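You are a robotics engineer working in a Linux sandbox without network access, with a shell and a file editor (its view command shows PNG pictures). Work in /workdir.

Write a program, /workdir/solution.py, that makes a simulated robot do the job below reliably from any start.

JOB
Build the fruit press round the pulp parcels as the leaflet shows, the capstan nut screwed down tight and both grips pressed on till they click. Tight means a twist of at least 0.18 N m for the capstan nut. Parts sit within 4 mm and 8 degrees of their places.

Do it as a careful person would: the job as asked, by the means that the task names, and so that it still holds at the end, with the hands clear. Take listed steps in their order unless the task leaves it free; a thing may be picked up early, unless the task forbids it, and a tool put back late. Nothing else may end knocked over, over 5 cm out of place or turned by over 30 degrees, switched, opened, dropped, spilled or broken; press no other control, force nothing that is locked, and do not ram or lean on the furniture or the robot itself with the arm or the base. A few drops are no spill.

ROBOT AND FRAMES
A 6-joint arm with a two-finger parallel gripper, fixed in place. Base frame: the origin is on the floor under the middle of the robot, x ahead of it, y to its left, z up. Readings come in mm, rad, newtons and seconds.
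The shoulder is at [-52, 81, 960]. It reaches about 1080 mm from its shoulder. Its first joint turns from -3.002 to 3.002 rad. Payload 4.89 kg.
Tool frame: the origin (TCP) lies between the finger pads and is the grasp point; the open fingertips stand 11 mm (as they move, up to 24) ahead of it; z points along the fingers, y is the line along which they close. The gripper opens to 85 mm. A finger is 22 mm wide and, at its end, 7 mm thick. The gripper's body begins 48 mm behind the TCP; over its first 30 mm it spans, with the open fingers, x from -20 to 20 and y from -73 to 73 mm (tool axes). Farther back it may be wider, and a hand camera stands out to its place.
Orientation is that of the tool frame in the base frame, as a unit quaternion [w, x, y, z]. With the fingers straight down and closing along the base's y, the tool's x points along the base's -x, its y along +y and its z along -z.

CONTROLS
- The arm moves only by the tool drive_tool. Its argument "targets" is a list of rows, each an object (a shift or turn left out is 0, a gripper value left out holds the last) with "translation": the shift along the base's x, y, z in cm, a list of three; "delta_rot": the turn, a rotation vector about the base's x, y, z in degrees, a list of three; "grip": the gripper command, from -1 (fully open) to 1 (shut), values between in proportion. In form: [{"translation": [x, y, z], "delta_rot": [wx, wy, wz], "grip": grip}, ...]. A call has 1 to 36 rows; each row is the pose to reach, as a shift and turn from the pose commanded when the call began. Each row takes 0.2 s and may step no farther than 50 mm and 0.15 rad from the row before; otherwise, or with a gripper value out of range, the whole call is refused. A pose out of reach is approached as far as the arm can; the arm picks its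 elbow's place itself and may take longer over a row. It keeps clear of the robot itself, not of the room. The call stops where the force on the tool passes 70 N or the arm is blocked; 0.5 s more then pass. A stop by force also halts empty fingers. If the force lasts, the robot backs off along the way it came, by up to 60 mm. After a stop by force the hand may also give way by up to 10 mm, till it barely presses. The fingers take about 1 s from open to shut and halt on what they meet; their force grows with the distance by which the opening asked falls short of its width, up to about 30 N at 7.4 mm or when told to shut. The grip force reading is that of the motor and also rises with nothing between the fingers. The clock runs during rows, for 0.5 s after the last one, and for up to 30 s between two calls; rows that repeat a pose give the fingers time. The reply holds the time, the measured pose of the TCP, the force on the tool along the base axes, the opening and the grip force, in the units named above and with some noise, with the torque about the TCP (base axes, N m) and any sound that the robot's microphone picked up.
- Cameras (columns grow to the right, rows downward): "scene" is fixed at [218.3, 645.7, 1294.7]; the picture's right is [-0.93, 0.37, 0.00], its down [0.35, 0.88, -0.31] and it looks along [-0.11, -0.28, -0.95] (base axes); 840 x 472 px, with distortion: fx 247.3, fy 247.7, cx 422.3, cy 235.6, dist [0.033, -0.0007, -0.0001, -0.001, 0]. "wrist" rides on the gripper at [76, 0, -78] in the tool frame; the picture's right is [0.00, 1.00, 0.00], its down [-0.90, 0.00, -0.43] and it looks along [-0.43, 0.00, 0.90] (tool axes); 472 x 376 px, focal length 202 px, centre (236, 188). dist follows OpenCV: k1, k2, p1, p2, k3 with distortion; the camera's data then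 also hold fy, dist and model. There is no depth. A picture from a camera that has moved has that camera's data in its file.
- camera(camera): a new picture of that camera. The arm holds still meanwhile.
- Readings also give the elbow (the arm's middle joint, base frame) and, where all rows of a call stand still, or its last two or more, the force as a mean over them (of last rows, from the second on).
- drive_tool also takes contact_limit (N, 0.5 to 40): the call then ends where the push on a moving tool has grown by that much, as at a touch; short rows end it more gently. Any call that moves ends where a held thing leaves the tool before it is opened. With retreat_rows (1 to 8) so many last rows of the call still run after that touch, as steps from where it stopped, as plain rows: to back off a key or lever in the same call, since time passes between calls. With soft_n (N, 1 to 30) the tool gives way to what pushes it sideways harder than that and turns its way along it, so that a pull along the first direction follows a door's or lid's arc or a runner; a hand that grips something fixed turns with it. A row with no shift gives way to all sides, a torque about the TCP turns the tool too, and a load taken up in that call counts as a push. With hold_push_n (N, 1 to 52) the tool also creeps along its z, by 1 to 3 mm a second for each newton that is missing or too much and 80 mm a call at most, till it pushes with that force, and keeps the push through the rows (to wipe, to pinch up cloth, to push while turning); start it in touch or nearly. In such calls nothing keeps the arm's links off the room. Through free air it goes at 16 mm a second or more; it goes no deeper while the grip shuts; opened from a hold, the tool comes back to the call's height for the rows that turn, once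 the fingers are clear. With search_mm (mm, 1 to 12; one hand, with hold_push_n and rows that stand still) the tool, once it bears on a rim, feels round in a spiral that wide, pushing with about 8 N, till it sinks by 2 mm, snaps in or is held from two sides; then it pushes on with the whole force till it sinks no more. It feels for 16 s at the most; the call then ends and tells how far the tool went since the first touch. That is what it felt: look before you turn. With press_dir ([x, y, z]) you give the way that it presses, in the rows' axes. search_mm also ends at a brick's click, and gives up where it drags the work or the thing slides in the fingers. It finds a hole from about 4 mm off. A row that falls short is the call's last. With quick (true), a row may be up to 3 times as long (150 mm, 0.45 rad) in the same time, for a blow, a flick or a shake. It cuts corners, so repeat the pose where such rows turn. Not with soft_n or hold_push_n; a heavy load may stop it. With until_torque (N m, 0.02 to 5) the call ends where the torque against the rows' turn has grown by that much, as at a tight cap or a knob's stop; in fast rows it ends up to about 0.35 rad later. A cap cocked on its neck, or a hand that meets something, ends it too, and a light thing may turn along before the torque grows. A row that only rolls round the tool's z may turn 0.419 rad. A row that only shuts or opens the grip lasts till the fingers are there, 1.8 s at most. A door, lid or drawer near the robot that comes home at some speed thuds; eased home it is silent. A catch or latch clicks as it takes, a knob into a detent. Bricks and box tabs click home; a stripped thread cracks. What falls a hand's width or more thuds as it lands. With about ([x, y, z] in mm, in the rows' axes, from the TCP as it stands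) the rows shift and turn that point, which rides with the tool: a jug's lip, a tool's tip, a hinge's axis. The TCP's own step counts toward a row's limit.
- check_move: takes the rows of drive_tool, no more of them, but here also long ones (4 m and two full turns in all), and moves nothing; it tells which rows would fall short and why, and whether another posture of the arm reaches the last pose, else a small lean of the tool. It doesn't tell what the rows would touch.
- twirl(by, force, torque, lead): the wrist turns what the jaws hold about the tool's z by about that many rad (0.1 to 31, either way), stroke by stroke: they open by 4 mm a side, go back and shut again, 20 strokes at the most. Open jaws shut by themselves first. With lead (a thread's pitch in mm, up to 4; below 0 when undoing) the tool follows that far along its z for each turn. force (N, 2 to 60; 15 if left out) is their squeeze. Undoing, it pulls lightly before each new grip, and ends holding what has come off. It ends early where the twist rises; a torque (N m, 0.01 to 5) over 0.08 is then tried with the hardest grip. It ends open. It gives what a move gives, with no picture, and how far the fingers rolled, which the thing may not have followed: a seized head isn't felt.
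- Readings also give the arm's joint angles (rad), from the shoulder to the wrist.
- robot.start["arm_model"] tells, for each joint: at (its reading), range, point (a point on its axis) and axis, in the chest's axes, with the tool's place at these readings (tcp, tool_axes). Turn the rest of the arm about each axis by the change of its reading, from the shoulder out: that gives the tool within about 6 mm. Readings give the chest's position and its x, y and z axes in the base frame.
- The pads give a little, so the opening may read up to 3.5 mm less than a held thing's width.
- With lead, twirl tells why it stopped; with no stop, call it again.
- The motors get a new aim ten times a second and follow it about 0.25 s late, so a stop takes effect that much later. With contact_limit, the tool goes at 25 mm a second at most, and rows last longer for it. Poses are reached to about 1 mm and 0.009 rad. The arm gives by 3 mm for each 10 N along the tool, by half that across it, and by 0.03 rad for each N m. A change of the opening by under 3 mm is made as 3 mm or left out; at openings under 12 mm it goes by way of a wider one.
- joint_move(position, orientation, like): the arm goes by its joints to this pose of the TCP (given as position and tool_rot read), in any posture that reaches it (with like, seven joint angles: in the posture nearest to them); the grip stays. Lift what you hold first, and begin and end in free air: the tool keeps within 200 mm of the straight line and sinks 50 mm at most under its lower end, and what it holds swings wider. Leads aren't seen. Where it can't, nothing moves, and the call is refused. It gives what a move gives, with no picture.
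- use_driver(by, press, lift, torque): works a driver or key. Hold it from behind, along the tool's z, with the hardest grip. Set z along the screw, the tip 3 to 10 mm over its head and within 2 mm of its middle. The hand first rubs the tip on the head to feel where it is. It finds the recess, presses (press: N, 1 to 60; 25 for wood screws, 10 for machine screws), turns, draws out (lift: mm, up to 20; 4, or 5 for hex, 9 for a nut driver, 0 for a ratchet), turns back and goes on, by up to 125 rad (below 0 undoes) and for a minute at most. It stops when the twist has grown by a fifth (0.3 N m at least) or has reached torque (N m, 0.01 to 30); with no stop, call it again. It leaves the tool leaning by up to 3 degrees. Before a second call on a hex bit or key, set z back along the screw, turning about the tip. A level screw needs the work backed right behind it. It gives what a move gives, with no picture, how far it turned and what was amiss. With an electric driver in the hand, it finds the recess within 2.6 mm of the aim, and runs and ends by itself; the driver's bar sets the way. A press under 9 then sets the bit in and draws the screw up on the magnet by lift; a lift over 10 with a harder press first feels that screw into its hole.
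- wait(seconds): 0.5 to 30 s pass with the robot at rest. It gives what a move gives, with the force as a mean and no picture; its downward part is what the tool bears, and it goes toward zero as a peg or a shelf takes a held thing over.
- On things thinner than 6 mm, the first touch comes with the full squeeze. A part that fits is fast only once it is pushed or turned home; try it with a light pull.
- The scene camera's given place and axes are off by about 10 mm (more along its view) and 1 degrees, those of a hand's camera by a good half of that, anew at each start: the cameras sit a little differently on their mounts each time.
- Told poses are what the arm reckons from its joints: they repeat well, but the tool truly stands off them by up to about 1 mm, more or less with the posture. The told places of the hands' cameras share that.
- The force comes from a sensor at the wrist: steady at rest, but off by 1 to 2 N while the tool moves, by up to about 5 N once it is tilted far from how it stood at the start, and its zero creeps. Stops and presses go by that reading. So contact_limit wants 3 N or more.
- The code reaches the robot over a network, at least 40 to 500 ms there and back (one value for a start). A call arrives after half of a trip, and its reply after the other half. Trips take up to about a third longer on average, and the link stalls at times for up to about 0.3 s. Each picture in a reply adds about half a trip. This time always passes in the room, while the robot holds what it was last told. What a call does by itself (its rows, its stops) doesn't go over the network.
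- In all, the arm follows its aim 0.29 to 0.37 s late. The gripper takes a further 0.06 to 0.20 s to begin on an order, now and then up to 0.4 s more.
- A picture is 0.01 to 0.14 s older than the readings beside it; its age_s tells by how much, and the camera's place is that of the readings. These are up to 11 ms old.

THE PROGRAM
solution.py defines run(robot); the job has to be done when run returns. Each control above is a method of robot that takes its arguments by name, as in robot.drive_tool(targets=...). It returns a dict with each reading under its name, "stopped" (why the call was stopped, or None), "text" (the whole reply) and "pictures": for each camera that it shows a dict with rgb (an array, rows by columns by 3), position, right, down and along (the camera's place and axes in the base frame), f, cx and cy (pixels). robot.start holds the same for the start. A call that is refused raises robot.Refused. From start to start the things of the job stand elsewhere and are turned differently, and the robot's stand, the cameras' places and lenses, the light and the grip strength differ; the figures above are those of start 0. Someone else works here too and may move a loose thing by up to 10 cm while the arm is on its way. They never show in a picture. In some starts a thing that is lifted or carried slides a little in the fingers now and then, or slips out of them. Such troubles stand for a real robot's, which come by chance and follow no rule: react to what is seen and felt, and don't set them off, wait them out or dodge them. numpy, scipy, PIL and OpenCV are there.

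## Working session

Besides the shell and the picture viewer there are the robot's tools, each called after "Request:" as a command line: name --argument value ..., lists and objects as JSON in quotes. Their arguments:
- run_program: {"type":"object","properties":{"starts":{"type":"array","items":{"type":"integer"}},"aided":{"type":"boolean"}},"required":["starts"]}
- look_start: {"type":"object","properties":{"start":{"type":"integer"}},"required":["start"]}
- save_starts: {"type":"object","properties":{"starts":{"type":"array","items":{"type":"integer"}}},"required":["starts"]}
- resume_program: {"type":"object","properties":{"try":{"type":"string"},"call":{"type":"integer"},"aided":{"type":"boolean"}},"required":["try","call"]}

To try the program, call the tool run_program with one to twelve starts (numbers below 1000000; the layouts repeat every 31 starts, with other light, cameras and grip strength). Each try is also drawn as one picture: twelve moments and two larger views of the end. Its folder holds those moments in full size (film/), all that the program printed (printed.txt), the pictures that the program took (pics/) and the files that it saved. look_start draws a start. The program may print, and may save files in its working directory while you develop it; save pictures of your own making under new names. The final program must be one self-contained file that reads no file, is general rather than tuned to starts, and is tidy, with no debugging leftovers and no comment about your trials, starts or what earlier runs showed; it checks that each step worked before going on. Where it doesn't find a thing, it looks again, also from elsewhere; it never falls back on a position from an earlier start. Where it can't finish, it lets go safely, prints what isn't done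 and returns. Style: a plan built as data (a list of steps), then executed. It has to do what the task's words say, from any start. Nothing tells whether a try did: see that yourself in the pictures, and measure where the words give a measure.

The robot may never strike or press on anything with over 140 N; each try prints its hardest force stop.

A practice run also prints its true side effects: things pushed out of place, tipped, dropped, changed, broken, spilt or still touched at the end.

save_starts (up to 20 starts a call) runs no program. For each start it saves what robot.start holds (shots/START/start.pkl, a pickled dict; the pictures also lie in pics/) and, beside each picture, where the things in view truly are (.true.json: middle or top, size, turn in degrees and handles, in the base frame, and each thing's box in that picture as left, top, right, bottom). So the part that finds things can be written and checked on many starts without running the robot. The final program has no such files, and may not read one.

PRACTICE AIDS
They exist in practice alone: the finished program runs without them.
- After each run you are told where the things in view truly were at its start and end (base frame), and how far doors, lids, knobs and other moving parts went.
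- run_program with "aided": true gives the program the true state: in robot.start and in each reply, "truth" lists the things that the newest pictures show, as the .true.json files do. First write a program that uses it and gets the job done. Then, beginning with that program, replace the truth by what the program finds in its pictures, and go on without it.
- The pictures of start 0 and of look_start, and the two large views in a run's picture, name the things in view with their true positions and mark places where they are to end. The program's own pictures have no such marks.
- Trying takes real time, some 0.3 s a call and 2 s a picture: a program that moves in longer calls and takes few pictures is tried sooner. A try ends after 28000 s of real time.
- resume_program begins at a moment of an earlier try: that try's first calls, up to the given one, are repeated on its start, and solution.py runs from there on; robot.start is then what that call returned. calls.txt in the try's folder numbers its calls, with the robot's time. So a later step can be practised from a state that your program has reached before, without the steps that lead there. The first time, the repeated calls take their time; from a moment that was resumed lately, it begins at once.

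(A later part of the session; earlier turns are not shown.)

```bash
cd /workdir; cat src/f_plan.py
```

```text
# ---------------------------------------------------------------- grasps and free room

def along(*offsets):
    return [(shift(x=x), 0.04 * abs(x)) for x in offsets]


STAVES = {k: shift(y=-40) @ turn(z=STAVE * k * DEG) @ shift(y=64.3) for k in range(-3, 4)}
# Where a part is held: its width there, the lowest and highest level for the pads, and the places with their costs.
HOLDS = {
    "disc": (24.8, 9.0, 36.0, along(0)),
    "parcel": (41.0, 30.0, 58.0, along(0, 12, -12, 24, -24, 27, -27)),
    "half": (10.0, 66.0, 85.0, [(STAVES[k], 1.5 * k * k) for k in range(-2, 3)]),
    "staple": (34.6, 35.5, 50.0, [(turn(z=np.pi / 2), 0.0)]),
    "board": (16.2, 14.0, 30.0, along(0, 12, -12, 17, -17, 24, -24)),
    "block": (24.0, 9.0, 24.0, along(0, 12, -12, 25, -25, 30, -30)),
    "plate": (31.8, 7.7, 18.0, along(0)),
    "nut": (29.4, 12.7, 28.0, along(0)),
    "grip": (23.4, 3.0, 18.0, [(inverse(LYING["grip"]) @ shift(y=-8) @ turn(z=np.pi / 2), 0.0)]),
}
# Where a part that has fallen can be pinched: a point between the pads, the closing direction and the width.
PINCHES = {
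    "disc": [((0, 0, 22), LEFT, 24.8), ((48, 0, 1.75), UP, 3.5)],
    "parcel": [((x, -1, z), LEFT, 41.0) for x in (0, 22, -22) for z in (16, 42)]
    + [((0, y, 29), UP, 58.0) for y in (13, 0, -14)],
    "half": [(stave[:3, 3] + z * UP, stave[:3, 1], 10.0) for stave in STAVES.values() for z in (10, 42, 75)],
    "staple": [((0, 0, 42), AHEAD, 34.6), ((0, 0, 42), LEFT, 7.2)],
    "board": [((x, 0, 22), LEFT, 16.2) for x in (0, 32, -32)] + [((x, 0, 5.7), LEFT, 56.0) for x in (10, -10)]
    + [((x, y, 5.7), UP, 11.5) for x, y in ((0, 21), (25, -20), (-25, -20), (46, -20), (-46, -20))] + [((0, 0, 17.5), UP, 35.0)],
    "block": [((x, 0, 12), closing, 23.7) for x in (0, 20, -20, 35, -35) for closing in (LEFT, UP)],
    "plate": [((0, 0, 12.5), LEFT, 31.8), ((33, 0, 3), UP, 5.9), ((24, 0, 3), LEFT, 80.0)],
    "nut": [((0, 0, 18), LEFT, 29.4), ((0, 0, 14), UP, 28.0)] + [((x, 0, 5), LEFT, 21.6) for x in (PIN_X, -PIN_X)]
    + [((x, 0, 5), closing, width) for x in (31, -31) for closing, width in ((LEFT, 13.8), (UP, ARM_TOP))],
    "grip": [((0, 0, 29), LEFT, 23.4), ((0, 0, 20.6), UP, 41.3)],
}
TILTS = (0, 14, -14, 28, -28, 38, -38, 46, -46, 55, -55)
PICK_PLAY, RELEASE_PLAY = 15.0, 8.0
# The room that each solid of the hand would like to have, and the least that the pads get on the table and on the press.
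ELBOW_ROOM, AMPLE, SNUG = np.array(10 * [12.0] + 5 * [15.0]), 2.0, 0.5
LIFTS = (0, 12, 28, 50, 80, 120)
LEVELS = (22, 45, 75, 105, 145, 185, 230, 290)
STRAIGHT_UP = np.zeros(3)
SLIGHT_LEAN, SLANTS = 20 * DEG, (10, -10, 20, -20, 30, -30)
SLIDE, SWINGS = 55.0, np.array([25, -25, 45, -45, 70, -70]) * DEG

# A way to handle a part: the hand takes it at source @ grasp, coming from the offset back, and brings it to the target.
Move = namedtuple("Move", "cost thing grasp width source target back", defaults=(np.inf,) + (None,) * 5 + (STRAIGHT_UP,))
# A stroke of the shut fingers along the poses of the way, which leaves a part at about the target.
Push = namedtuple("Push", "cost thing way target")


def cheapest(moves):
    return min(moves, key=lambda move: move.cost, default=Move())


def opened(width, play=PICK_PLAY):
    return min(85.0, width + play)


@lru_cache(maxsize=None)
def pad_corners(opening):
    return np.vstack(hand_solids(opening)[:2])


def tip_at(opening):
    return pad_corners(opening)[:, 2].max()


def lowest(tool, opening):
    """The height of the fingertips."""
    return apply(tool, pad_corners(opening))[:, 2].min()


@lru_cache(maxsize=None)
def grasps_of(kind):
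    """The usual ways to hold a part, each as a cost, a tool pose in the part's frame and a width."""
    width, low, top, places = HOLDS[kind]
    tip, grasps = tip_at(width), []
    for tilt in TILTS:
        pose = hand_pose((0, 0, 0), 0.0, tilt * DEG)
        pad = apply(pose, [(x, 0, tip - z) for x in range(-11, 12, 2) for z in range(0, 39, 2)])
        lift = (low + 5 if kind == "half" and abs(tilt) > 30 else low) - pad[:, 2].min()
        touching = pad[pad[:, 2] + lift <= top, 0]
        pose = shift(-(touching.min() + touching.max()) / 2, 0, lift) @ pose
        sides = (0,) if kind in SYMMETRY and kind not in LYING else (0, np.pi)
        grasps += [(cost + abs(tilt) / 25 + 0.3 * (tilt < 0), place @ turn(z=side) @ pose, width)
                   for place, cost in places for side in sides]
    return grasps


def pinches_of(thing, table, slants=(0,)):
    """The ways to pinch a part just as it lies, in the same form; the closing direction may slant by some degrees."""
    grasps, skin = [], apply(thing.pose, thing.shape.skin)
    for pose, (point, closing, width), slant in itertools.product(alike(thing.kind, thing.pose)[::2], PINCHES[thing.kind], slants):
        cost = 0.03 * norm(point - thing.shape.centre_of_mass) + 3 * (width < 8) + abs(slant) / 6
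        point, closing, tip = apply(pose, point), pose[:3, :3] @ closing, tip_at(width)
        if slant and abs(closing[2]) > 0.5:
            continue
        closing = apply(turn(*slant * DEG * unit(np.cross(closing, UP))), closing)
        corners = np.vstack([hand_bulk(round(opening)).corners for opening in (width, opened(width))])
        upward = (UP - closing * closing[2]) / max(0.05, 1 - closing[2] ** 2)
        for side, angle, deep in itertools.product((1, -1), np.arange(0, 360, 15) * DEG, (9, 16)):
            tool = shift(*point) @ inverse(levelling(side * closing)) @ turn(x=np.pi / 2) @ turn(y=angle) @ shift(z=deep - tip)
            tool = shift(*upward * max(0, table + 2.3 - apply(tool, corners)[:, 2].min())) @ tool
            x, _, z = apply(inverse(tool), point)
            inset = min(11 - abs(x), tip - z)
            if tool[2, 2] < -0.25 and inset > -1 and awkwardness(tool) < np.inf:
                x, y, z = apply(inverse(tool), skin).T
                between = y[(np.abs(x) < 11) & (z < tip) & (z > tip - 38) & (np.abs(y) < width / 2 + 15)]
                low, high = (between.min(), between.max()) if slant and len(between) else (-width / 2, width / 2)
                grasps.append((cost + max(0, 10 - inset) / 4, inverse(thing.pose) @ tool @ shift(y=(low + high) / 2), high - low))
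    return [entry for entry in grasps if entry[2] <= 80]


class Bulk:
    """Convex solids in one frame, packed for quick distance checks."""

    def __init__(self, solids):
        faces = [faces_of(solid) for solid in solids]
        self.starts = np.cumsum([0] + [len(some) for some in faces[:-1]])
        self.faces, self.corners = np.vstack(faces), np.vstack(solids)

    def distances(self, points):
        return np.maximum.reduceat(points @ self.faces[:, :3].T + self.faces[:, 3], self.starts, 1).min(0)


@lru_cache(maxsize=None)
def hand_bulk(opening):
    return Bulk(hand_solids(opening))


@lru_cache(maxsize=None)
def part_bulk(kind):
    return Bulk(SHAPES[kind].solids)


def awkwardness(tool):
    """A cost for the arm's posture at this tool pose, infinite where it can't work there."""
    posture = Posture(tool)
    if not posture.possible or abs(posture.roll) > ROLL_LIMIT - 0.15 or tool[2, 2] > 0.01:
        return np.inf
    slack = min(posture.slack, Posture(raised(tool, 45)).slack)
    if slack < 6:
        return np.inf
    out, aside, _ = turn(z=-bearing(tool[:3, 3]))[:3, :3] @ tool[:3, 2]
    return max(0, 30 - slack) / 15 + 4 * max(0, tool[2, 2] + 0.5) + 3 * max(0, -out) + abs(aside) + abs(posture.roll) / 8


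def way_out(pose, back):
    """Poses on the way back by this offset and then up."""
    sideways = [shift(*share * back) @ pose for share in (0, 0.2, 0.45, 0.7) if back.any()]
    return sideways + [raised(shift(*back) @ pose, lift) for lift in LIFTS]


def withdrawal(tool):
    """The offset by which the hand draws back after letting go: level, where a finger lies under the part."""
    slant = abs(tool[2, 1])
    return STRAIGHT_UP if slant < 0.12 else -45 * unit(tool[:3, 2] * (1, 1, slant < 0.6))


class Room:
    """The free room above the table, over the area that the parts are spread on."""

    def __init__(self, table, area, footprint, things):
        self.table, self.area, self.footprint, self.things = table, area, footprint, things
        self.clouds = [apply(thing.pose, thing.shape.skin) for thing in things]
        self.lows, self.highs = (np.array([pick(cloud, 0) for cloud in self.clouds]) for pick in (np.min, np.max))
        self.coarse = np.vstack([cloud[::9] for cloud in self.clouds])

    def only(self, things):
        return Room(self.table, self.area, self.footprint, things)

    def along_with(self, thing):
        return self.only(self.things + [thing])

    def gaps(self, pose, bulk):
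        """How far each of the bulk's solids stays from the things."""
        corners = apply(pose, bulk.corners)
        low, high = corners.min(0) - 16, corners.max(0) + 16
        close = [self.clouds[i] for i in np.flatnonzero(((self.highs > low) & (self.lows < high)).all(1))]
        points = np.vstack(close + [high])
        points = apply(inverse(pose), points[((points >= low) & (points <= high)).all(1)])
        within = ((points > bulk.corners.min(0) - 16) & (points < bulk.corners.max(0) + 16)).all(1)
        return bulk.distances(np.vstack([points[within], (0, 0, 1000)]))

    def arm_is_clear(self, tool, overhang=215.0):
        """Whether the arm's links miss the things and the table and stay about over the area."""
        for start, end, radius in Posture(tool).links:
            share = np.clip((self.coarse - start) @ (end - start) / ((end - start) @ (end - start)), 0, 1)
            if (min(norm(self.coarse - start - share[:, None] * (end - start)).min(),
                    start[2] - self.table - 8, end[2] - self.table - 8) < radius + 8
                    or depth_outside([self.area], start[None, :2])[0] > overhang):
                return False
        return True

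    def crowding(self, tool, opening, least=AMPLE, back=STRAIGHT_UP):
        """A cost for how near the hand comes to things at this pose and on its way out, infinite where it is too near."""
        bulk, drawn = hand_bulk(round(opening)), shift(*back) @ tool
        heights = apply(tool, bulk.corners)[:, 2] - self.table
        if (heights.min() < least or heights[bulk.corners[:, 2] < -45].min() < 8 or not self.arm_is_clear(tool)
                or (back.any() and not (Posture(drawn).possible and self.arm_is_clear(drawn)))):
            return np.inf
        gaps = np.inf
        for pose in way_out(tool, back):
            gaps = np.minimum(gaps, self.gaps(pose, bulk))
            if gaps[:2].min() < least or gaps[2:].min() < least + 2:
                return np.inf
        return (np.maximum(0, ELBOW_ROOM - gaps) ** 2).sum() / 36 + 3 * np.maximum(0, 2 - gaps).sum()

    def easiest(self, poses, grasp, opening, bound=np.inf):
        """The cost and the part's pose among these at which the grasp is the easiest, the fingers closing level."""
        ranked = [(awkwardness(pose @ grasp), pose) for pose in poses if abs((pose @ grasp)[2, 1]) < 0.12]
        best = (bound, None)
        for cost, pose in sorted(ranked, key=lambda entry: entry[0]):
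            if cost < best[0]:
                cost += self.crowding(pose @ grasp, opening, SNUG if pose[2, 3] > self.table + FLOOR - 5 else AMPLE)
                best = (cost, pose) if cost < best[0] else best
        return best if best[1] is not None else (np.inf, None)

    def route(self, start, goal, bulk, loaded):
        """Poses on a clear way from start to goal; a load stays as low as it can."""
        poses = [start] + path(start, goal, 30)
        bottoms = [apply(pose, bulk.corners)[:, 2].min() - self.table for pose in poses]
        needs = []
        for index, (pose, bottom) in enumerate(zip(poses, bottoms)):
            least = max(bottom, 105) if not loaded else 0 if 0 < index < len(poses) - 1 else bottom
            for level in np.unique(np.maximum(LEVELS, least)):
                lifted = within_reach(raised(pose, level - bottom))
                if self.gaps(lifted, bulk).min() > 14 and self.arm_is_clear(raised(lifted, -6), np.inf):
                    break
            needs.append(level)
        levels = [min(max(needs[:index + 2]), max(needs[max(0, index - 1):])) for index in range(len(poses))]
        return [within_reach(raised(pose, level - bottom)) for pose, level, bottom in zip(poses, levels, bottoms)] + [goal]

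    def open_points(self, tree):
        """Points on the table within the footprint, the roomiest and handiest first."""
        points = np.array([polar(angle, radius, 0)[:2] for radius in range(500, 860, 15)
                           for angle in np.arange(-np.pi, np.pi, 15 / radius)])
        points, taken = points[depth_outside([self.footprint], points) < 0], []
        rooms = np.minimum(tree.query(points)[0], 35 - depth_outside([self.footprint], points))
        for point in points[np.argsort(np.maximum(0, norm(points - SHOULDER[:2]) - 720) / 6 - rooms)]:
            if len(taken) < 14 and all(norm(point - other) > 40 for other in taken):
                taken.append(point)
        return taken

    @cached_property
    def clearings(self):
        """Open points, each with the room round it."""
        tree = cKDTree(self.coarse[:, :2])
        return [(point, tree.query(point)[0]) for point in self.open_points(tree)]

    def free_spots(self, kind, shunned=np.zeros((0, 2))):
        """Poses for a part on the free table top, the roomiest first."""
        tree, poses = cKDTree(np.vstack([self.coarse[:, :2], shunned])), []
        for point, yaw in itertools.product(self.open_points(tree), np.arange(0, 360, 20) * DEG):
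            pose = shift(*point, self.table) @ turn(z=yaw) @ lying(kind)
            outline = apply(pose, SHAPES[kind].points)[:, :2]
            room = tree.query(outline)[0].min()
            if room > 14 and depth_outside([self.footprint], outline).max() < 0:
                poses.append((room, pose))
        return [pose for _, pose in sorted(poses, key=lambda entry: -entry[0])]


# ---------------------------------------------------------------- ways to move a part

def best_transfer(room, thing, targets, grasps):
    """The easiest way to move a part to one of the target poses with a single grasp."""
    best = Move()
    for cost, grasp, width in sorted(grasps, key=lambda entry: entry[0]):
        taking, source = room.easiest(alike(thing.kind, thing.pose), grasp, opened(width), best.cost - cost)
        if source is not None:
            leaving, target = room.easiest(targets or [source], grasp, opened(width, RELEASE_PLAY), best.cost - cost - taking)
            if target is not None:
                best = Move(cost + taking + leaving, thing, grasp, width, source, target)
    return best


def best_detour(room, thing, grasps, spots, targets=(), onward=()):
    """The easiest way to move a part to one of the spots, from where it can go on to one of the targets, if any."""
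    grasps = [entry for entry in grasps if best_transfer(room, thing, None, [entry]).thing]
    onward = [entry for entry in onward if room.easiest(targets, entry[1], opened(entry[2], RELEASE_PLAY))[1] is not None]
    moves = []
    for spot in spots if grasps and (onward or not targets) else ():
        there = best_transfer(room, thing, alike(thing.kind, spot), grasps)
        rest = best_transfer(room, Thing(thing.kind, spot), targets, onward).cost if there.thing and targets else 0
        if there.cost + rest < np.inf:
            moves.append(there._replace(cost=there.cost + rest + gap(spot, thing.pose) / 150))
        if len(moves) == 10:
            break
    return cheapest(moves)


@lru_cache(maxsize=None)
def tipping(kind):
    """Directions in a part that may point up when it is let go, with how far it then leans at rest, and costs."""
    circle = prism(arc(1, 0, 357, 120), 0)
    ups = np.vstack([rests_of(kind), directions(1500), circle[:, [0, 2, 1]], circle[:, [2, 0, 1]]])
    rests = SHAPES[kind].settle(ups)
    leans = np.min([np.abs(np.arccos(np.clip(rests @ flip[2, :3], -1, 1)) - np.arccos(lying(kind)[2, 2]))
                    for flip in [np.eye(4)] + FLIPS.get(kind, [])], 0)
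    margins = np.arccos(np.where(leans > leans[:, None] + 0.5, ups @ ups.T, -1).max(1).clip(-1, 1))
    costs = 9 * leans + 3 * norm(ups - rests) + 12 * np.maximum(0, 0.5 - margins)
    return ups[margins > 0.14], leans[margins > 0.14], costs[margins > 0.14]


def best_attitude(kind, grasp, width):
    """How to hold a part over the table so that it drops nearest to upright: a cost, its lean at rest and its pose."""
    ups, leans, costs = tipping(kind)
    hand = hand_bulk(round(opened(width, RELEASE_PLAY))).corners
    floors = (apply(grasp, hand) @ ups.T - np.where(hand[:, 2:] < -45, 9, 3.5)).min(0)
    hull = SHAPES[kind].hull - SHAPES[kind].centre_of_mass
    heights = SHAPES[kind].hull @ ups.T
    bottoms = heights.min(0)
    drops, closing, pointing = np.maximum(0, bottoms - floors), ups @ grasp[:3, 1], ups @ grasp[:3, 2]
    costs = costs + drops * (0.2 + 0.5 * np.abs(closing)) + 2 * np.abs(closing) + 4 * np.maximum(0, pointing + 0.6)
    # A part that rests on the lower finger rolls off it, unless its weight is in line with the finger and its foot.
    finger = apply(grasp, np.outer(np.sign(closing), (0, -width / 2, 0))) - SHAPES[kind].centre_of_mass
    feet = np.ma.array(hull @ unit(np.cross(finger, ups)).T, mask=heights > bottoms + 0.5)
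    costs += 0.7 * closing ** 2 * np.clip(np.maximum(feet.min(0), -feet.max(0)).data, 0, 15)
    costs[(pointing > -0.3) | (drops > 30)] = np.inf
    best = costs.argmin()
    x, y, _ = apply(levelling(ups[best]), SHAPES[kind].middle)
    return costs[best], leans[best], shift(-x, -y, -min(bottoms[best], floors[best])) @ levelling(ups[best])


def best_release(room, thing, grasp, width):
    """A cost and the pose in which to let a part go; one that stays on its side has its top turned half to the robot."""
    cost, lean, attitude = best_attitude(thing.kind, grasp, width)
    ranked = []
    for (point, free), yaw in itertools.product(room.clearings[:10], np.arange(0, 360, 20) * DEG):
        pose = shift(*point, room.table) @ turn(z=yaw) @ attitude
        facing = abs(0.7 + pose[:2, 2] @ unit(point - SHOULDER[:2])) + 2 * near(pose, thing.pose, 150, 50 * DEG)
        ranked.append((awkwardness(pose @ grasp) + max(0, thing.shape.radius + 30 - free) / 8 + gap(pose, thing.pose) / 250
                       + max(0, distance_out(point) - 720) / 80 + 3 * (lean > 0.5) * facing, pose))
    for effort, pose in sorted(ranked, key=lambda entry: entry[0]) if cost < np.inf else ():
        if effort < np.inf and room.gaps(pose, part_bulk(thing.kind)).min() > 8:
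            effort += room.crowding(pose @ grasp, opened(width, RELEASE_PLAY), back=withdrawal(pose @ grasp))
            if effort < np.inf:
                return cost + effort, pose
    return np.inf, None


def best_pinch(room, thing, pinches, targets=()):
    """The easiest way to get a fallen part to one of the targets, or else to stand it up on the table."""
    crowded, ranked, moves = room.along_with(thing), [], []
    for cost, grasp, width in pinches:
        cost += awkwardness(thing.pose @ grasp)
        leaving = min(awkwardness(pose @ grasp) for pose in targets) if targets else best_attitude(thing.kind, grasp, width)[0]
        ranked.append((cost + leaving, cost, grasp, width))
    for _, cost, grasp, width in sorted((entry for entry in ranked if entry[0] < np.inf), key=lambda entry: entry[0]):
        tool = thing.pose @ grasp
        for back in (STRAIGHT_UP, -45 * tool[:3, 2], 4 * UP - 90 * unit(tool[:3, 2] * (1, 1, 0))):
            taking = crowded.crowding(tool, opened(width), 1.5, back)
            if taking < np.inf and all(room.gaps(pose, part_bulk(thing.kind)).min() > -4 for pose in way_out(thing.pose, back)):
                leaving, target = (room.easiest(targets, grasp, opened(width, RELEASE_PLAY)) if targets
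                                   else best_release(room, thing, grasp, width))
                if target is not None:
                    moves.append(Move(cost + taking + leaving, thing, grasp, width, thing.pose, target, back))
                break
        if len(moves) == 8:
            break
    return cheapest(moves)


def pad_gaps(thing, pose, tool):
    """How far the shut pads, and the rest of the hand, stay from a part at this pose."""
    gaps = hand_bulk(0).distances(apply(inverse(tool) @ pose, thing.shape.skin[::3]))
    return gaps[:2].min(), gaps[2:].min()


def easiest_stroke(room, thing, point, onward, changes):
    """The easiest way to push a part at this point and in this direction through these changes of its pose."""
    crowded, target, tools = room.along_with(thing), changes[-1] @ thing.pose, []
    for yaw, tilt, roll in itertools.product(range(-75, 76, 15), (0, 14, 24, 33, 41, 48, 55), (0, 90, -90)):
        tool = hand_pose(point, bearing(point) + yaw * DEG, tilt * DEG) @ turn(z=roll * DEG) @ shift(z=-tip_at(0))
        tool = raised(tool, room.table + 4 - lowest(tool, 0))
        tools.append((awkwardness(tool) + abs(roll) / 90, tool))
    for cost, tool in sorted((entry for entry in tools if entry[0] < np.inf), key=lambda entry: entry[0]):
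        if tool[:3, 2] @ onward < -0.1 or not room.arm_is_clear(shift(*-25 * onward) @ tool):
            continue
        starts = (shift(*-offset * onward) @ tool for offset in range(10, 130, 3))
        start = next((pose for pose in starts if min(pad_gaps(thing, thing.pose, pose)) > 6), None)
        if start is None:
            continue
        touch = apply(start, (0, 0, tip_at(0))) + 7 * onward
        way = [start] + [shift(*apply(change, touch) - touch + 7 * onward) @ start for change in changes]
        pads_first = all(np.diff(pad_gaps(thing, *pair))[0] > 1 for pair in ((thing.pose, start), (target, way[-1])))
        if pads_first and awkwardness(way[-1]) < np.inf:
            cost += sum(room.crowding(pose, 0) for pose in way[7::6])
            cost += crowded.crowding(start, 0) if cost < np.inf else 0
            if cost < np.inf:
                return Push(cost, thing, way, target)
    return Move()


def best_push(room, thing):
    """The easiest stroke that slides a part, or swings it round, to where it is easier to take."""
    middle, shares = thing.middle * (1, 1, 0), np.linspace(0, 1, 13)
    outline = apply(thing.pose, thing.shape.hull) * (1, 1, 0) - middle
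    length = np.linalg.svd(outline, full_matrices=False)[2][0]
    strokes, pushes = [], []
    for lever in np.outer((0.65, -0.65), length * np.abs(outline @ length).max()):
        strokes.append((middle, unit(lever), [shift(*share * SLIDE * unit(lever)) for share in shares]))
        strokes += [(middle + lever, np.sign(swing) * np.cross(UP, unit(lever)),
                     [about(middle - 0.6 * lever, turn(z=share * swing)) for share in shares]) for swing in SWINGS]
    for point, onward, changes in strokes:
        there = Thing(thing.kind, changes[-1] @ thing.pose)
        stroke = easiest_stroke(room, thing, point, onward, changes)
        if stroke.thing and depth_outside([room.footprint], there.middle[None, :2])[0] < 25:
            squeeze = max(0, 8 - min(room.gaps(change @ thing.pose, part_bulk(thing.kind)).min() for change in changes[4::4]))
            taking = (best_transfer(room, there, None, grasps_of(thing.kind)) if thing.lean < SLIGHT_LEAN
                      else best_pinch(room, there, pinches_of(there, room.table)))
            farther = (distance_out(there.middle) - distance_out(middle)) / 10
            pushes.append(stroke._replace(cost=stroke.cost + squeeze + min(25 + farther, taking.cost)))
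    return cheapest(pushes)
```

```bash
cd /workdir; cat src/g_scene.py
```

```text
# ---------------------------------------------------------------- what the robot knows of the table

LOOSE_KINDS = ["disc", "rack", "plate", "nut"] + 2 * ["parcel", "half", "board", "block", "grip"]
TABLE_GUESS = 740.0
# The middle of the pads in the tool frame, and the same with z along the camera's line of sight.
PADS = shift(z=14.0)
SIGHT = PADS @ turn(y=-40 * DEG)


class Scene:
    """The press, the loose parts and the obstacles, kept up to date from the wrist camera."""

    def __init__(self, arm):
        self.arm, self.finder = arm, Finder(TABLE_GUESS, np.zeros(2))
        self.press, self.loose, self.obstacles, self.lost = [], [], [], []
        self.held, self.hold = None, None
        self.area = self.footprint = None
        self.press_astray = False

    @property
    def axis(self):
        """The pan's pose, which is the frame of the whole press."""
        return self.press[0].pose

    def things(self, without=None):
        return [thing for thing in self.press + self.loose + self.obstacles if thing not in (without, self.held)]

    def room(self, without=None):
        return Room(self.finder.table, self.area, self.footprint, self.things(without))

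    def bulk(self, opening):
        if self.held is None:
            return hand_bulk(round(opening))
        return Bulk(hand_solids(opening) + [apply(self.hold, self.held.shape.corners)])

    def go(self, goal, opening=None, high=False):
        """Travels clear of everything to the goal."""
        bulk = self.bulk(max(self.arm.opening, opening or 0))
        way = self.room().route(self.arm.aim, goal, bulk, self.held is not None and not high)
        if opening is not None and opening > self.arm.opening + 3:
            self.arm.move(way.pop(0))
        self.arm.move(*way, opening=opening, step=45.0 if self.held is None else 32.0)

    def overlook(self, point, aside=0.0, near=250.0, steep=68):
        """Takes a picture of the point from above."""
        room, bulk = self.room(), self.bulk(85.0)
        for distance, elevation, yaw in itertools.product((near, near + 70, near + 150), (steep, 55, 45), (0, 30, -30, 70, -70)):
            pose = self.arm.aimed_at(point, bearing(point) + aside + yaw * DEG, elevation * DEG, distance)
            if Posture(pose).possible and room.gaps(pose, bulk).min() > 15 and room.arm_is_clear(pose):
                self.go(pose, None if self.held else 85.0)
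                return self.arm.look()
        return self.overlook(point + (SHOULDER - point) * (0.06, 0.06, 0), aside, near, steep)

    # The press

    def over_press(self, point):
        return norm(point[:2] - self.axis[:2, 3]) < 100 and point[2] > self.axis[2, 3] + FLOOR - 5

    def on_press(self, kind):
        return [thing for thing in self.press if thing.kind == kind]

    def add_to_press(self, thing, place):
        thing.place = place
        self.loose.remove(thing)
        self.press.append(thing)

    def frame(self, carrier):
        """The frame for the places on the parts of this kind, which follows them where they sit a little off."""
        return mean_pose([thing.pose @ inverse(thing.place) for thing in self.on_press(carrier)])

    def spot_pan(self):
        """Looks round until the pan shows; gives its rough pose."""
        ahead = bearing(self.arm.tool[:3, 3])
        for aside in np.array([0, -35, 35, -70, 70]) * DEG:
            self.arm.move(hand_pose(polar(ahead + aside, 520, 1150), ahead + aside, 10 * DEG), opening=85.0)
            view = self.arm.look()
            self.finder = Finder(TABLE_GUESS, table_tint(view))
            for spot in self.finder.likely_spots([view], "pan", polar(ahead + aside, 700, 0), 600, 2):
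                if abs(wrap(bearing(spot) - ahead - aside)) < 40 * DEG:
                    self.arm.move(within_reach(self.arm.aimed_at(spot, bearing(spot), 72 * DEG, 370)))
                    view = self.arm.look()
                    self.finder = Finder(TABLE_GUESS, table_tint(view))
                    for pan in self.finder.find([view], "pan", spot, 150, 1):
                        return pan.pose
        raise Trouble("the pan was not found")

    def measure_pan(self, rough):
        """Looks at the pan from all round, which also tells how the camera sits; gives the pictures."""
        centre, views = rough[:3, 3] + 86 * UP, []
        for yaw, elevation, distance in ((0, 45, 290), (-80, 62, 260), (-160, 75, 260), (0, 88, 260), (140, 72, 260), (70, 58, 260)):
            self.arm.move(within_reach(self.arm.aimed_at(centre, bearing(centre) + yaw * DEG, elevation * DEG, distance)))
            views.append(self.arm.look())

        def calibrate(kind, pose, error, reaches):
            def scene(x):
                return [(view, view.told @ error @ twist(x[:6]), SHAPES[kind], nudged(pose, *x[6:]), ()) for view in views]
            x, agreement, _ = fit_edges(scene, (6, 6, 6, 0.01, 0.01, 0.01, 10, 10, 4, 0.05), reaches)
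            return nudged(pose, *x[6:]), error @ twist(x[:6]), agreement

        pose, error, _ = calibrate("bowl", rough, np.eye(4), (18, 15, 12, 10, 8, 6, 4, 3, 2))
        self.finder = Finder(pose[2, 3], np.median([table_tint(view) for view in views], 0))
        spout = apply(pose, [prism(arc(radius, -90, 267, 120), 57) for radius in (106, 112, 118)])
        redness = self.finder.at_points(views, "pan", spout).mean(0)
        pose = pose @ turn(z=3 * DEG * sum(np.roll(redness, k) for k in range(-2, 3)).argmax())
        pose, self.arm.mount_error, agreement = calibrate("pan", pose, error, (6, 4, 3, 2, 1.5, 1.5))
        if agreement < 0.5:
            raise Setback("the pan could not be measured")
        self.finder.table, self.press = pose[2, 3], [Thing("pan", pose)]
        return views

    def refit_press(self, view, spread=(1.5, 1.5, 0.4, 0.015), reaches=(4, 2.5, 1.5)):
        """Corrects the poses of the press and of each part on it from a picture; tells whether it may still be there."""
        load = [(self.held.shape, view.tool @ self.hold)] if self.held else []

        def poses(x):
            change, own = nudged(self.axis, *x[:4]) @ inverse(self.axis), np.r_[0, 0, 0, x[4:]].reshape(-1, 3)
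            return [nudged(change @ thing.pose, dx, dy, 0, yaw) for thing, (dx, dy, yaw) in zip(self.press, own)]

        def scene(x):
            placed = [(thing.shape, pose) for thing, pose in zip(self.press, poses(x))]
            return [(view, view.camera, *entry, [other for other in placed if other is not entry] + load) for entry in placed]

        x, agreement, count = fit_edges(scene, spread + (0.5, 0.5, 0.015) * (len(self.press) - 1), reaches)
        if agreement > 0.3:
            for thing, pose in zip(self.press, poses(x)):
                thing.pose = pose
        return agreement > 0.22 or count < 100

    def follow_press(self):
        """Finds the press again after it has been moved."""
        for aside in np.array([0, 60, -60]) * DEG:
            view = self.overlook(self.axis[:3, 3] + FLOOR * UP, aside, 370)
            if self.refit_press(view):
                self.press_astray = False
                return
            for pan in self.finder.find([view], "pan", self.axis[:3, 3], 150, 1):
                turned = wrap(4 * (heading(pan.pose) - heading(self.axis))) / 4
                change = nudged(self.axis, *(pan.pose - self.axis)[:2, 3], 0, turned) @ inverse(self.axis)
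                for thing in self.press:
                    thing.pose = change @ thing.pose
                self.refit_press(view, (6, 6, 0.4, 0.1), (10, 7, 4, 2.5, 1.5))
        raise Setback("the press was not found again")

    def refit_on_press(self, view, thing, starts=None, spread=(2.0, 2.0, 1.5, 0.04)):
        """Measures a part on the press; tells how well it fits the picture."""
        others = screens(self.things(thing))
        pose, agreement, _ = max((refine([view], thing.kind, start, spread, (6, 4, 2.5, 1.5), others)
                                  for start in starts or [thing.pose]), key=lambda fit: fit[1])
        if agreement > 0.35:
            thing.pose = pose
        return agreement

    def refit_nut(self, view, nut):
        """Finds how the nut is turned and how high it stands on the spindle."""
        starts = [self.axis @ shift(z=nut.pose[2, 3] - self.axis[2, 3]) @ turn(z=yaw * DEG) for yaw in range(0, 180, 9)]
        return self.refit_on_press(view, nut, starts, (0.7, 0.7, 3.0, 0.15)) > 0.35

    # The loose parts

    def survey_views(self, rings):
        ahead, views = bearing(self.axis[:3, 3]), []
        for radius, tilt, angles in rings:
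            for angle in ahead + np.array(angles) * DEG:
                pose = within_reach(hand_pose(polar(angle, radius, self.finder.table + 295), angle, tilt * DEG))
                self.go(pose, 85.0)
                views.append(self.arm.look())
        return views

    def take_stock(self, pan_views):
        """Finds the leaflet and all loose parts."""
        self.area = faces_of(arc(1200))
        views = self.survey_views(((640, -8, (38, 19, 0, -19, -38)), (860, -2, (-38, -19, 0, 19, 38))))
        self.finder.find_top(views, self.axis[:3, 3])
        leaflet = self.finder.find_leaflet(views + pan_views, self.axis)
        self.obstacles = [leaflet] if leaflet else []
        found = self.pick_out(views, LOOSE_KINDS)
        if sum(thing.score > 0.8 for thing in found) < len(LOOSE_KINDS):
            views += self.survey_views(((750, 0, (48, 28, 9, -9, -28, -45)), (540, -14, (-35, 0, 35))))
            found = self.pick_out(views, LOOSE_KINDS)
        self.loose = [thing for thing in found if thing.kind != "rack"]
        for rack in [thing for thing in found if thing.kind == "rack"]:
            self.obstacles.append(Thing("holder", rack.pose))
            self.loose += [Thing("staple", rack.pose @ seat) for seat in RACK_SEATS]
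        outlines = [apply(thing.pose, thing.shape.corners) for thing in found] + [apply(self.axis, ring(85, 0))]
        self.footprint = faces_of(np.vstack(outlines)[:, :2])
        self.area = faces_of(np.array([thing.middle for thing in found + self.press] + [SHOULDER])[:, :2])

    def pick_out(self, views, wanted, centre=None, span=700, without=None):
        centre = self.axis[:3, 3] if centre is None else centre
        candidates = [thing for kind in sorted(set(wanted)) for thing in self.finder.find(views, kind, centre, span)]
        return choose(candidates, wanted, self.things(without))

    def recheck(self, view, thing):
        """Fits a loose part to a new picture; tells whether it may still be there."""
        others = screens(other for other in self.things(thing) if gap(other.pose, thing.pose) < 260)
        standing = thing.lean < 0.02
        spread = (5, 5, 0.5, 0.1) if standing else (2, 2, 0.5, 0.06, 0.03, 0.03)
        starts = [thing.pose] + [thing.pose @ change for change in LOOKALIKES.get(thing.kind, ()) if standing]
        pose, agreement, count = max((refine([view], thing.kind, start, spread, (8, 5, 3, 2, 1.5), others) for start in starts),
                                     key=lambda fit: fit[1])
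        if agreement > 0.45:
            thing.pose = pose
        return agreement > (0.45 if standing else 0.3) or count < 20

    def watch_neighbours(self, view, thing):
        """Follows up the parts round this one that are plainly no longer where they were."""
        for other in self.loose:
            if other is not thing and other.kind != "staple" and gap(other.pose, thing.pose) < 230:
                if self.finder.best_views([view], other.kind, other.middle) and self.finder.contrast(view, other.kind, other.pose) < 0.2:
                    for seen in self.pick_out([view], [other.kind], other.middle, 130, other):
                        other.pose = seen.pose if seen.score > 0.85 else other.pose

    def mislay(self, thing):
        """Notes that the part has to be found anew."""
        for things in (self.press, self.loose):
            if thing in things:
                things.remove(thing)
                self.lost.append(thing)

    def parts(self, kind):
        """The loose parts of a kind that may be taken next; any that are missing are looked for first."""
        if self.press_astray:
            self.follow_press()
        while self.lost:
            self.seek(self.lost[0].kind, [self.lost[0].middle])
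            self.lost.pop(0)
        if not any(thing.kind == kind for thing in self.loose):
            self.seek(kind, [])
        things = [thing for thing in self.loose if thing.kind == kind]
        return [thing for thing in things if self.over_press(thing.middle)] or things

    def look_for(self, kind, point):
        """The likeliest such part round the point, from three pictures and, if they leave a doubt, three closer ones."""
        point = np.array([*point[:2], self.finder.table + (100 if norm(point[:2] - self.axis[:2, 3]) < 100 else 20)])
        views = [self.overlook(point, aside * DEG, 290, steep) for aside, steep in ((0, 68), (75, 55), (-75, 55))]
        if gap(shift(*point), self.axis) < 200:
            self.refit_press(views[0])
        thing = self.finder.find_fallen(views, kind, point, 240, self.things())
        if thing.score > 0.3 and (thing.score < 0.9 or norm(thing.middle[:2] - point[:2]) > 110):
            views = [self.overlook(thing.middle, aside * DEG, 230, steep) for aside, steep in ((0, 80), (110, 58), (-110, 58))]
            closer = self.finder.find_fallen(views, kind, thing.middle, 70, self.things())
            thing = closer if closer.score > thing.score - 0.1 else thing
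        return thing, views[0]

    def hiding_places(self, kind):
        """Places all over the table that show the part's colour, then the places that the pan hides."""
        views = self.survey_views(((640, -8, (38, 13, -13, -38)), (860, -2, (-38, -13, 13, 38))))
        for view in views:
            self.finder.blank_out(view, kind, self.things())
        spots = self.finder.likely_spots(views, kind, self.axis[:3, 3], 700, 12, (6, 20, 45))
        yield from spots[depth_outside([self.footprint], spots[:, :2]) < 150][:4]
        yield from apply(self.axis, prism(np.vstack([(0, 0), arc(120, 0, 270, 4)]), 0))

    def seek(self, kind, points):
        """Looks for a part round these points, then all over the table, whichever way it lies."""
        finds = []
        for point in itertools.chain(points, self.hiding_places(kind)):
            finds.append(self.look_for(kind, point))
            thing, view = max(finds, key=lambda find: find[0].score)
            if thing.score > max(0.6, 0.84 - 0.04 * len(finds)):
                self.loose.append(thing)
                self.watch_neighbours(view, thing)
                return
        raise Trouble(f"a {kind} was not found")

    # The part in the hand

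    def refit_held(self, view):
        """Measures how the part sits in the fingers; tells whether it is there."""
        swivel = 0.08 if self.held.shape.radius < 35 else 0.03

        def fit(hold, reaches, depth=3.0, pitch=0.1):
            def moved(x):
                return SIGHT @ twist(x) @ inverse(SIGHT) @ hold
            x, agreement, _ = fit_edges(lambda x: [(view, view.camera, self.held.shape, view.tool @ moved(x), ())],
                                        (3, 0.6, depth, swivel, pitch, swivel), reaches)
            return agreement, moved(x), x

        agreement, hold, x = fit(self.hold, (7, 5, 3, 2, 1.5))
        if agreement < 0.55:
            down = -view.tool[2, :3]
            changes = [shift(*drop * down) @ turn(y=pitch * DEG) for drop in (0, 7) for pitch in (0, 9, -9, 20, -20, 33, -33)]
            changes += [turn(*yaw * DEG * down) for yaw in (10, -10, 20, -20)]
            changes += [turn(*slant * DEG * unit(np.cross(LEFT, down))) for slant in SLANTS]
            changes += [turn(y=pitch * DEG) for pitch in (47, -47, 62, -62, 78, -78)]
            fits = [fit(PADS @ change @ inverse(PADS) @ self.hold, (14, 10, 7, 5, 3, 2, 1.5)) for change in changes]
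            agreement, hold, _ = max([(agreement, hold, x)] + fits, key=lambda entry: entry[0])
        elif (np.abs(x[[0, 2, 4]]) < (1.5, 2.5, 0.05)).all():
            # It has not slid, so the grasp tells its distance and pitch better than the picture does.
            _, hold, _ = fit(self.hold, (4, 3, 2, 1.5), 0.35, 0.008)
        if agreement > 0.4:
            self.hold = hold
        return agreement > 0.4
```

```bash
cd /workdir; sed -n 1,330p src/h_job.py
```

```text
# ---------------------------------------------------------------- the job

def both_sides(pose):
    return [pose, turn(z=np.pi) @ pose]


# The kind of part that carries a part, its places in that frame, the stations on its way down as (outward, upward)
# offsets, and the height over its place under which it counts as having gone in.
Seat = namedtuple("Seat", "carrier places stations entered")
SEATS = {
    "disc": Seat("pan", [shift(z=FLOOR)], [(0, 163), (0, 0)], 8.0),
    "parcel": Seat("pan", both_sides(shift(0, 35.3, FLOOR + 3.5)), [(5, 66), (2, 7), (0, 0)], 6.0),
    "half": Seat("pan", both_sides(shift(0, 40, FLOOR)), [(3, 93), (1.5, 14), (0.6, 0)], 2.5),
    "staple": Seat("half", both_sides(shift(EYE_X, 0, FLOOR + EYE_TOP - PRONG) @ turn(z=np.pi / 2)), [(0, 36), (0, 0)], 9.0),
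    "board": Seat("half", both_sides(shift(0, 29.5, 117.6)), [(9, 32), (0, 29), (0, 0)], 4.0),
    "block": Seat("board", both_sides(shift(24, 0, 147.4) @ turn(z=np.pi / 2)), [(1, 30), (0, 0)], 3.5),
    "plate": Seat("pan", [shift(z=171.7)], [(0, 48), (0, 0)], 6.0),
    "nut": Seat("pan", [shift(z=189.9)], [(0, 30), (0, 0)], 15.5),
    "grip": Seat("nut", both_sides(shift(PIN_X, 0, ARM_TOP)), [(0, 22), (0, 0)], 5.0),
}
TOUCH, FIRM, PULL = 6.0, 13.0, 18.0
NUDGES = [(0, 0), (0, 0), (0, 0)] + [tuple(point) for point in arc(1.8, 0, 300, 6)]
PITCH, TIGHT = 2.0, 0.32
GRIP_PUSHES = (14, 22, 31, 41, 52)


def sits_at(thing, place):
    count = SYMMETRY.get(thing.kind, 1)
    turned = 0 if count == ROUND else wrap(count * (heading(thing.pose) - heading(place))) / count
    return norm((thing.pose - place)[:3, 3]) < 3.2 and abs(turned) < 6.5 * DEG and thing.pose[2, 2] > np.cos(5 * DEG)


class Job:
    """The steps of building the press."""

    def __init__(self, robot):
        self.arm = Arm(robot)
        self.scene = Scene(self.arm)
        self.part = None  # the part being worked on, whose pose is in doubt after a setback
        self.move = None  # the move being made
        self.failed = []  # the grasps of this step that did not get the part into its place

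    def persist(self, action, *arguments):
        """Does a step, with further goes after setbacks."""
        self.failed, setbacks = [], set()
        for _ in range(20):
            try:
                action(self, *arguments)
                self.part = self.move = None
                return
            except Setback as setback:
                setbacks.add(str(setback))
                self.recover()
        raise Trouble("; ".join(sorted(setbacks)))

    def recover(self):
        """Gets back to an empty hand in free air."""
        arm, scene = self.arm, self.scene
        for tries_left in (3, 2, 1, 0):
            try:
                arm.rest()
                if scene.held and (arm.gripping or (self.move.width < 7 and not arm.dropped)):
                    (self.put_back if tries_left else self.let_go)()
                elif scene.held:
                    scene.held.pose, scene.held = arm.tool @ scene.hold, None
                elif arm.gripping:
                    arm.set_opening(arm.opening + RELEASE_PLAY)
                self.rise(max(scene.finder.table + 105, lowest(arm.aim, arm.opening) + 20))
                break
            except Setback:
                continue
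        if self.move:
            self.failed.append(self.move.grasp)
        scene.mislay(self.part)
        self.part = self.move = None

    # Planning

    def free_places(self, kind):
        places = [self.scene.frame(SEATS[kind].carrier) @ place for place in SEATS[kind].places]
        return [place for place in places if all(gap(thing.pose, place) > 15 for thing in self.scene.on_press(kind))]

    def wary(self, grasps):
        """The grasps, with a higher cost for those that have failed."""
        return [(cost + sum(near(grasp, other, 8, 20 * DEG) for other in self.failed) ** 2, grasp, width)
                for cost, grasp, width in grasps]

    def ways_to_fit(self, kind):
        """Moves towards fitting a part of this kind, from the most direct one on; some may be empty."""
        scene = self.scene
        rooms = [(thing, scene.room(thing)) for thing in scene.parts(kind)]
        standing = [(thing, room) for thing, room in rooms if thing.lean < SLIGHT_LEAN]
        places = sorted(self.free_places(kind), key=lambda place: -distance_out(place[:3, 3]))
        # The far staple or grip goes first, as its place leaves the hand fewer ways to come.
        targets = [pose for place in places[:1 if kind in ("staple", "grip") else 2] for pose in alike(kind, place)]
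        grasps = self.wary(grasps_of(kind))
        seating = [entry for entry in grasps if kind != "nut" or entry[1][2, 2] < -0.999]
        yield cheapest(best_transfer(room, thing, targets, seating) for thing, room in standing)
        pinches = [(thing, room, self.wary(pinches_of(thing, room.table))) for thing, room in rooms]
        if kind == "staple":
            targets = [pose for place in places for pose in alike(kind, place)]
            yield cheapest(best_pinch(room, thing, some, targets) for thing, room, some in pinches)
        else:
            yield cheapest(best_detour(room, thing, grasps, room.free_spots(kind), targets, seating) for thing, room in standing)
        yield cheapest(best_pinch(room, thing, some) for thing, room, some in pinches)
        slanted = [(thing, room, self.wary(pinches_of(thing, room.table, SLANTS))) for thing, room in rooms]
        yield cheapest(best_pinch(room, thing, some) for thing, room, some in slanted)
        yield cheapest(self.best_clearing(thing, some + more) for (thing, _, some), (_, _, more) in zip(pinches, slanted))
        yield cheapest(best_push(room, thing) for thing, room in rooms if thing.bottom < room.table + 3)

    def best_clearing(self, wanted, pinches):
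        """The easiest way to move aside a part that keeps the hand from the wanted one."""
        scene = self.scene
        others = [other for other in scene.loose if other is not wanted and other.kind != "staple" and other.lean < SLIGHT_LEAN]
        bare = scene.room().only([thing for thing in scene.things(wanted) if thing not in others])
        move, moves = best_pinch(bare, wanted, pinches), []
        if not move.thing:
            return move
        tool, opening = move.source @ move.grasp, opened(move.width)
        arm = [np.linspace(start, end, 9) for start, end, _ in Posture(tool).links]
        shunned = np.vstack(arm + [apply(tool, hand_bulk(round(opening)).corners)])[:, :2]

        def in_the_way(thing):
            return bare.only([thing]).crowding(tool, opening, back=move.back) == np.inf

        for other in filter(in_the_way, others):
            room = scene.room(other)
            spots = (spot for spot in room.free_spots(other.kind, shunned) if not in_the_way(Thing(other.kind, spot)))
            moves.append(best_detour(room, other, self.wary(grasps_of(other.kind)), spots))
        return cheapest(moves)

    def choose_move(self, kind):
        """The most direct move that is not too hard, else the easiest one."""
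        moves = []
        for move in self.ways_to_fit(kind):
            moves.append(move._replace(cost=move.cost + 3 * len(moves)))
            if cheapest(moves).cost < 20 + 4 * len(moves):
                break
        if not cheapest(moves).thing:
            raise Trouble(f"there is no way to take hold of the {kind}")
        return cheapest(moves)

    # Handling

    def reach_for(self, thing, tool, opening, back=STRAIGHT_UP):
        """Looks at a part once more and brings the hand to this pose by it; gives the correction that was made."""
        arm, scene, planned = self.arm, self.scene, thing.pose
        outside = shift(*back) @ tool
        hover = max(8, thing.top + 22 - lowest(outside, opening))
        wide = scene.room().gaps(raised(outside, hover), hand_bulk(85)).min() > 10
        scene.go(within_reach(raised(outside, hover)), 85.0 if wide else opening)
        view = arm.look()
        if not scene.recheck(view, thing):
            self.part = thing
            raise Setback(f"the {thing.kind} was not where it had been")
        scene.watch_neighbours(view, thing)
        change = thing.pose @ inverse(planned)
        change = raised(change, max(0, scene.finder.table + 2 - lowest(change @ tool, opening)))
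        tool, outside = change @ tool, shift(*back) @ change @ tool
        if not near(thing.pose, planned, 7, 0.15) or scene.room(thing).crowding(tool, opening, 1.0, back) == np.inf:
            self.move = None
            raise Setback(f"the {thing.kind} needs another grasp")
        self.part = thing
        arm.move(within_reach(raised(outside, hover - 8)), opening=opening)
        if back.any() and arm.feel(outside, TOUCH, slow_end=0):
            raise Setback(f"the hand met something on its way down to the {thing.kind}")
        if arm.feel(tool, TOUCH, slow_end=0):
            if back.any():
                arm.move(outside, step=10.0)
            raise Setback(f"the hand met something on its way in to the {thing.kind}")
        return change

    def take(self, move):
        """Picks a part up."""
        arm, scene, thing, self.move = self.arm, self.scene, move.thing, move
        self.reach_for(thing, move.source @ move.grasp, opened(move.width), move.back)
        arm.set_opening(0.0)
        if not (self.has_hold() and arm.opening < move.width + 6):
            arm.set_opening(opened(move.width))
            arm.move(shift(*move.back) @ arm.aim, step=10.0)
            raise Setback(f"the fingers missed the {thing.kind}")
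        scene.held, scene.hold, arm.clicks, arm.dropped = thing, inverse(move.grasp), 0, False
        self.move = move._replace(source=shift(*move.back[:2]) @ arm.aim @ scene.hold)
        for offset in (move.back, max(0, 25 - move.back[2]) * UP):
            if offset.any() and arm.feel(within_reach(shift(*offset) @ arm.aim), PULL, slow_end=0):
                self.move = move._replace(source=arm.aim @ scene.hold)
                raise Setback(f"the {thing.kind} did not come up with the hand")
        self.check_hold()

    def has_hold(self):
        return self.arm.opening > 0.6 * self.move.width - 2.5

    def check_hold(self):
        """Measures how the part sits in the hand; gives the picture."""
        view = self.arm.look()
        if not (self.has_hold() and self.scene.refit_held(view)):
            raise Setback(f"the {self.scene.held.kind} has slipped")
        self.move = self.move._replace(width=min(self.move.width, self.arm.opening + 3.5))
        return view

    def rise(self, level):
        """Goes straight up till the fingertips are at this level."""
        lack = level - lowest(self.arm.aim, self.arm.opening)
        if lack > 0:
            self.arm.move(within_reach(raised(self.arm.aim, lack)), step=10.0)

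    def let_go(self):
        """Opens the fingers a little and draws clear of the part."""
        arm, scene = self.arm, self.scene
        thing, scene.held = scene.held, None
        thing.pose = arm.tool @ scene.hold
        arm.set_opening(opened(max(arm.opening, self.move.width), RELEASE_PLAY))
        if withdrawal(arm.aim).any():
            arm.feel(shift(*withdrawal(arm.aim)) @ arm.aim, TOUCH, slow_end=0)
        self.rise(thing.top + 25)
        return thing

    def put_down(self, spot):
        """Sets the part in the hand on the table, at this spot if the hand can get there."""
        arm, scene = self.arm, self.scene
        thing, room, grasp = scene.held, scene.room(), inverse(scene.hold)
        tool, opening = spot @ grasp, opened(self.move.width, RELEASE_PLAY)
        if awkwardness(tool) + room.crowding(tool, opening, 0.5, withdrawal(tool)) == np.inf:
            spot = best_release(room, thing, grasp, self.move.width)[1]
            if spot is None:
                raise Setback(f"there is no room to put the {thing.kind} down")
        scene.go(within_reach(raised(spot, 25) @ grasp))
        seen = scene.refit_held(arm.look())
        if seen:
            arm.move(raised(spot, 14) @ inverse(scene.hold))
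        arm.feel(raised(spot, -3) @ inverse(scene.hold), TOUCH, slow_end=10)
        if arm.dropped or not self.has_hold():
            raise Setback(f"the {thing.kind} has slipped")
        self.let_go().pose = spot
        if not seen or thing.lean > 0.02 or thing.bottom > room.table + 1:
            scene.mislay(thing)

    def put_back(self):
        """Takes the part in the hand back to where it came from."""
        taken_at = self.move.source @ self.move.grasp
        self.scene.go(within_reach(raised(taken_at, 25 + self.scene.held.shape.radius)), high=True)
        self.arm.feel(raised(taken_at, -1), TOUCH, slow_end=12)
        self.let_go()

    def push(self, push):
        """Swings a part round on the table with the shut fingers."""
        change = self.reach_for(push.thing, push.way[0], 0.0)
        self.arm.follow([change @ pose for pose in push.way[1:]], contact_limit=TOUCH)
        self.arm.move(self.arm.aim @ shift(z=-25), step=10.0)
        self.rise(push.thing.top + 25)
        push.thing.pose = push.target
        self.scene.mislay(push.thing)

    # Fitting

    def lower_into(self, place):
        """Brings the part in the hand down into its place on the press; gives that place in its carrier's frame."""
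        arm, scene = self.arm, self.scene
        kind, opening = scene.held.kind, opened(self.move.width, RELEASE_PLAY)
        carrier, _, stations, entered = SEATS[kind]
        local = inverse(scene.frame(carrier)) @ place

        def tool_at(outward, upward, nudge=(0, 0)):
            spot = scene.frame(carrier) @ local
            out = (spot - scene.axis)[:2, 3] / max(1.0, gap(spot, scene.axis))
            return shift(*outward * out + nudge, upward) @ spot @ inverse(scene.hold)

        def height():
            return (arm.tool @ scene.hold - scene.frame(carrier) @ local)[2, 3]

        scene.go(tool_at(stations[0][0], stations[0][1] + 8))
        for attempt, nudge in enumerate(NUDGES):
            if not scene.refit_press(self.check_hold()):
                scene.press_astray = True
                raise Setback("the press was not where it had been")
            room = scene.room()
            if room.crowding(tool_at(0, 0), opening, -0.7) == np.inf:
                _, place = room.easiest(alike(kind, scene.frame(carrier) @ local), inverse(scene.hold), opening)
                if place is None:
                    raise Setback(f"the {kind} has turned too far in the fingers")
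                local = inverse(scene.frame(carrier)) @ place
                scene.go(tool_at(stations[0][0], stations[0][1] + 8))
                continue
            arm.move(tool_at(*stations[0], nudge))
            if not any(arm.feel(tool_at(*station, nudge), TOUCH, slow_end=0) for station in stations[1:-1]):
                arm.feel(tool_at(stations[-1][0], -3, nudge), TOUCH, slow_start=12 if len(stations) == 2 else 6, slow_end=8)
            if not arm.dropped and height() > entered and attempt in (1, 4):
                arm.press_down(FIRM, search_mm=3)
            if not arm.dropped and height() > (entered if kind == "nut" else 2.5):
                arm.feel(raised(arm.aim, -4 - height()), FIRM, slow_start=6, slow_end=8)
            if arm.dropped or not self.has_hold():
                raise Setback(f"the {kind} has slipped")
            if height() < entered:
                return local
            arm.move(raised(arm.aim, stations[0][1] + 3 - height()), step=10.0)
        raise Setback(f"the {kind} does not go into its place")

    def bring(self, kind):
        """Fetches a part and lowers it into its place, which it gives in its carrier's frame; the part is still held."""
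        for _ in range(6):
            self.part = self.move = None
            move = self.choose_move(kind)
            if isinstance(move, Push):
                self.push(move)
                continue
            self.take(move)
            if self.scene.over_press(move.target[:3, 3]):
                return self.lower_into(move.target)
            self.put_down(move.target)
            self.failed.append(move.grasp)
        raise Setback(f"the {kind} could not be brought to the press")

    def leave(self, local):
        """Leaves the part in the hand at its place on the press."""
        thing = self.let_go()
        thing.pose = self.scene.frame(SEATS[thing.kind].carrier) @ local
        self.scene.add_to_press(thing, local)
        return thing

    def sits_right(self, thing):
        """Looks from up to three sides whether the part sits at its place."""
        scene = self.scene
        for aside in np.array([0, 65, -65]) * DEG:
            view = scene.overlook(thing.middle, aside, 230)
            scene.refit_press(view)
            place = scene.frame(SEATS[thing.kind].carrier) @ thing.place
            agreement = scene.refit_on_press(view, thing, [place])
            if agreement < 0.55:
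```

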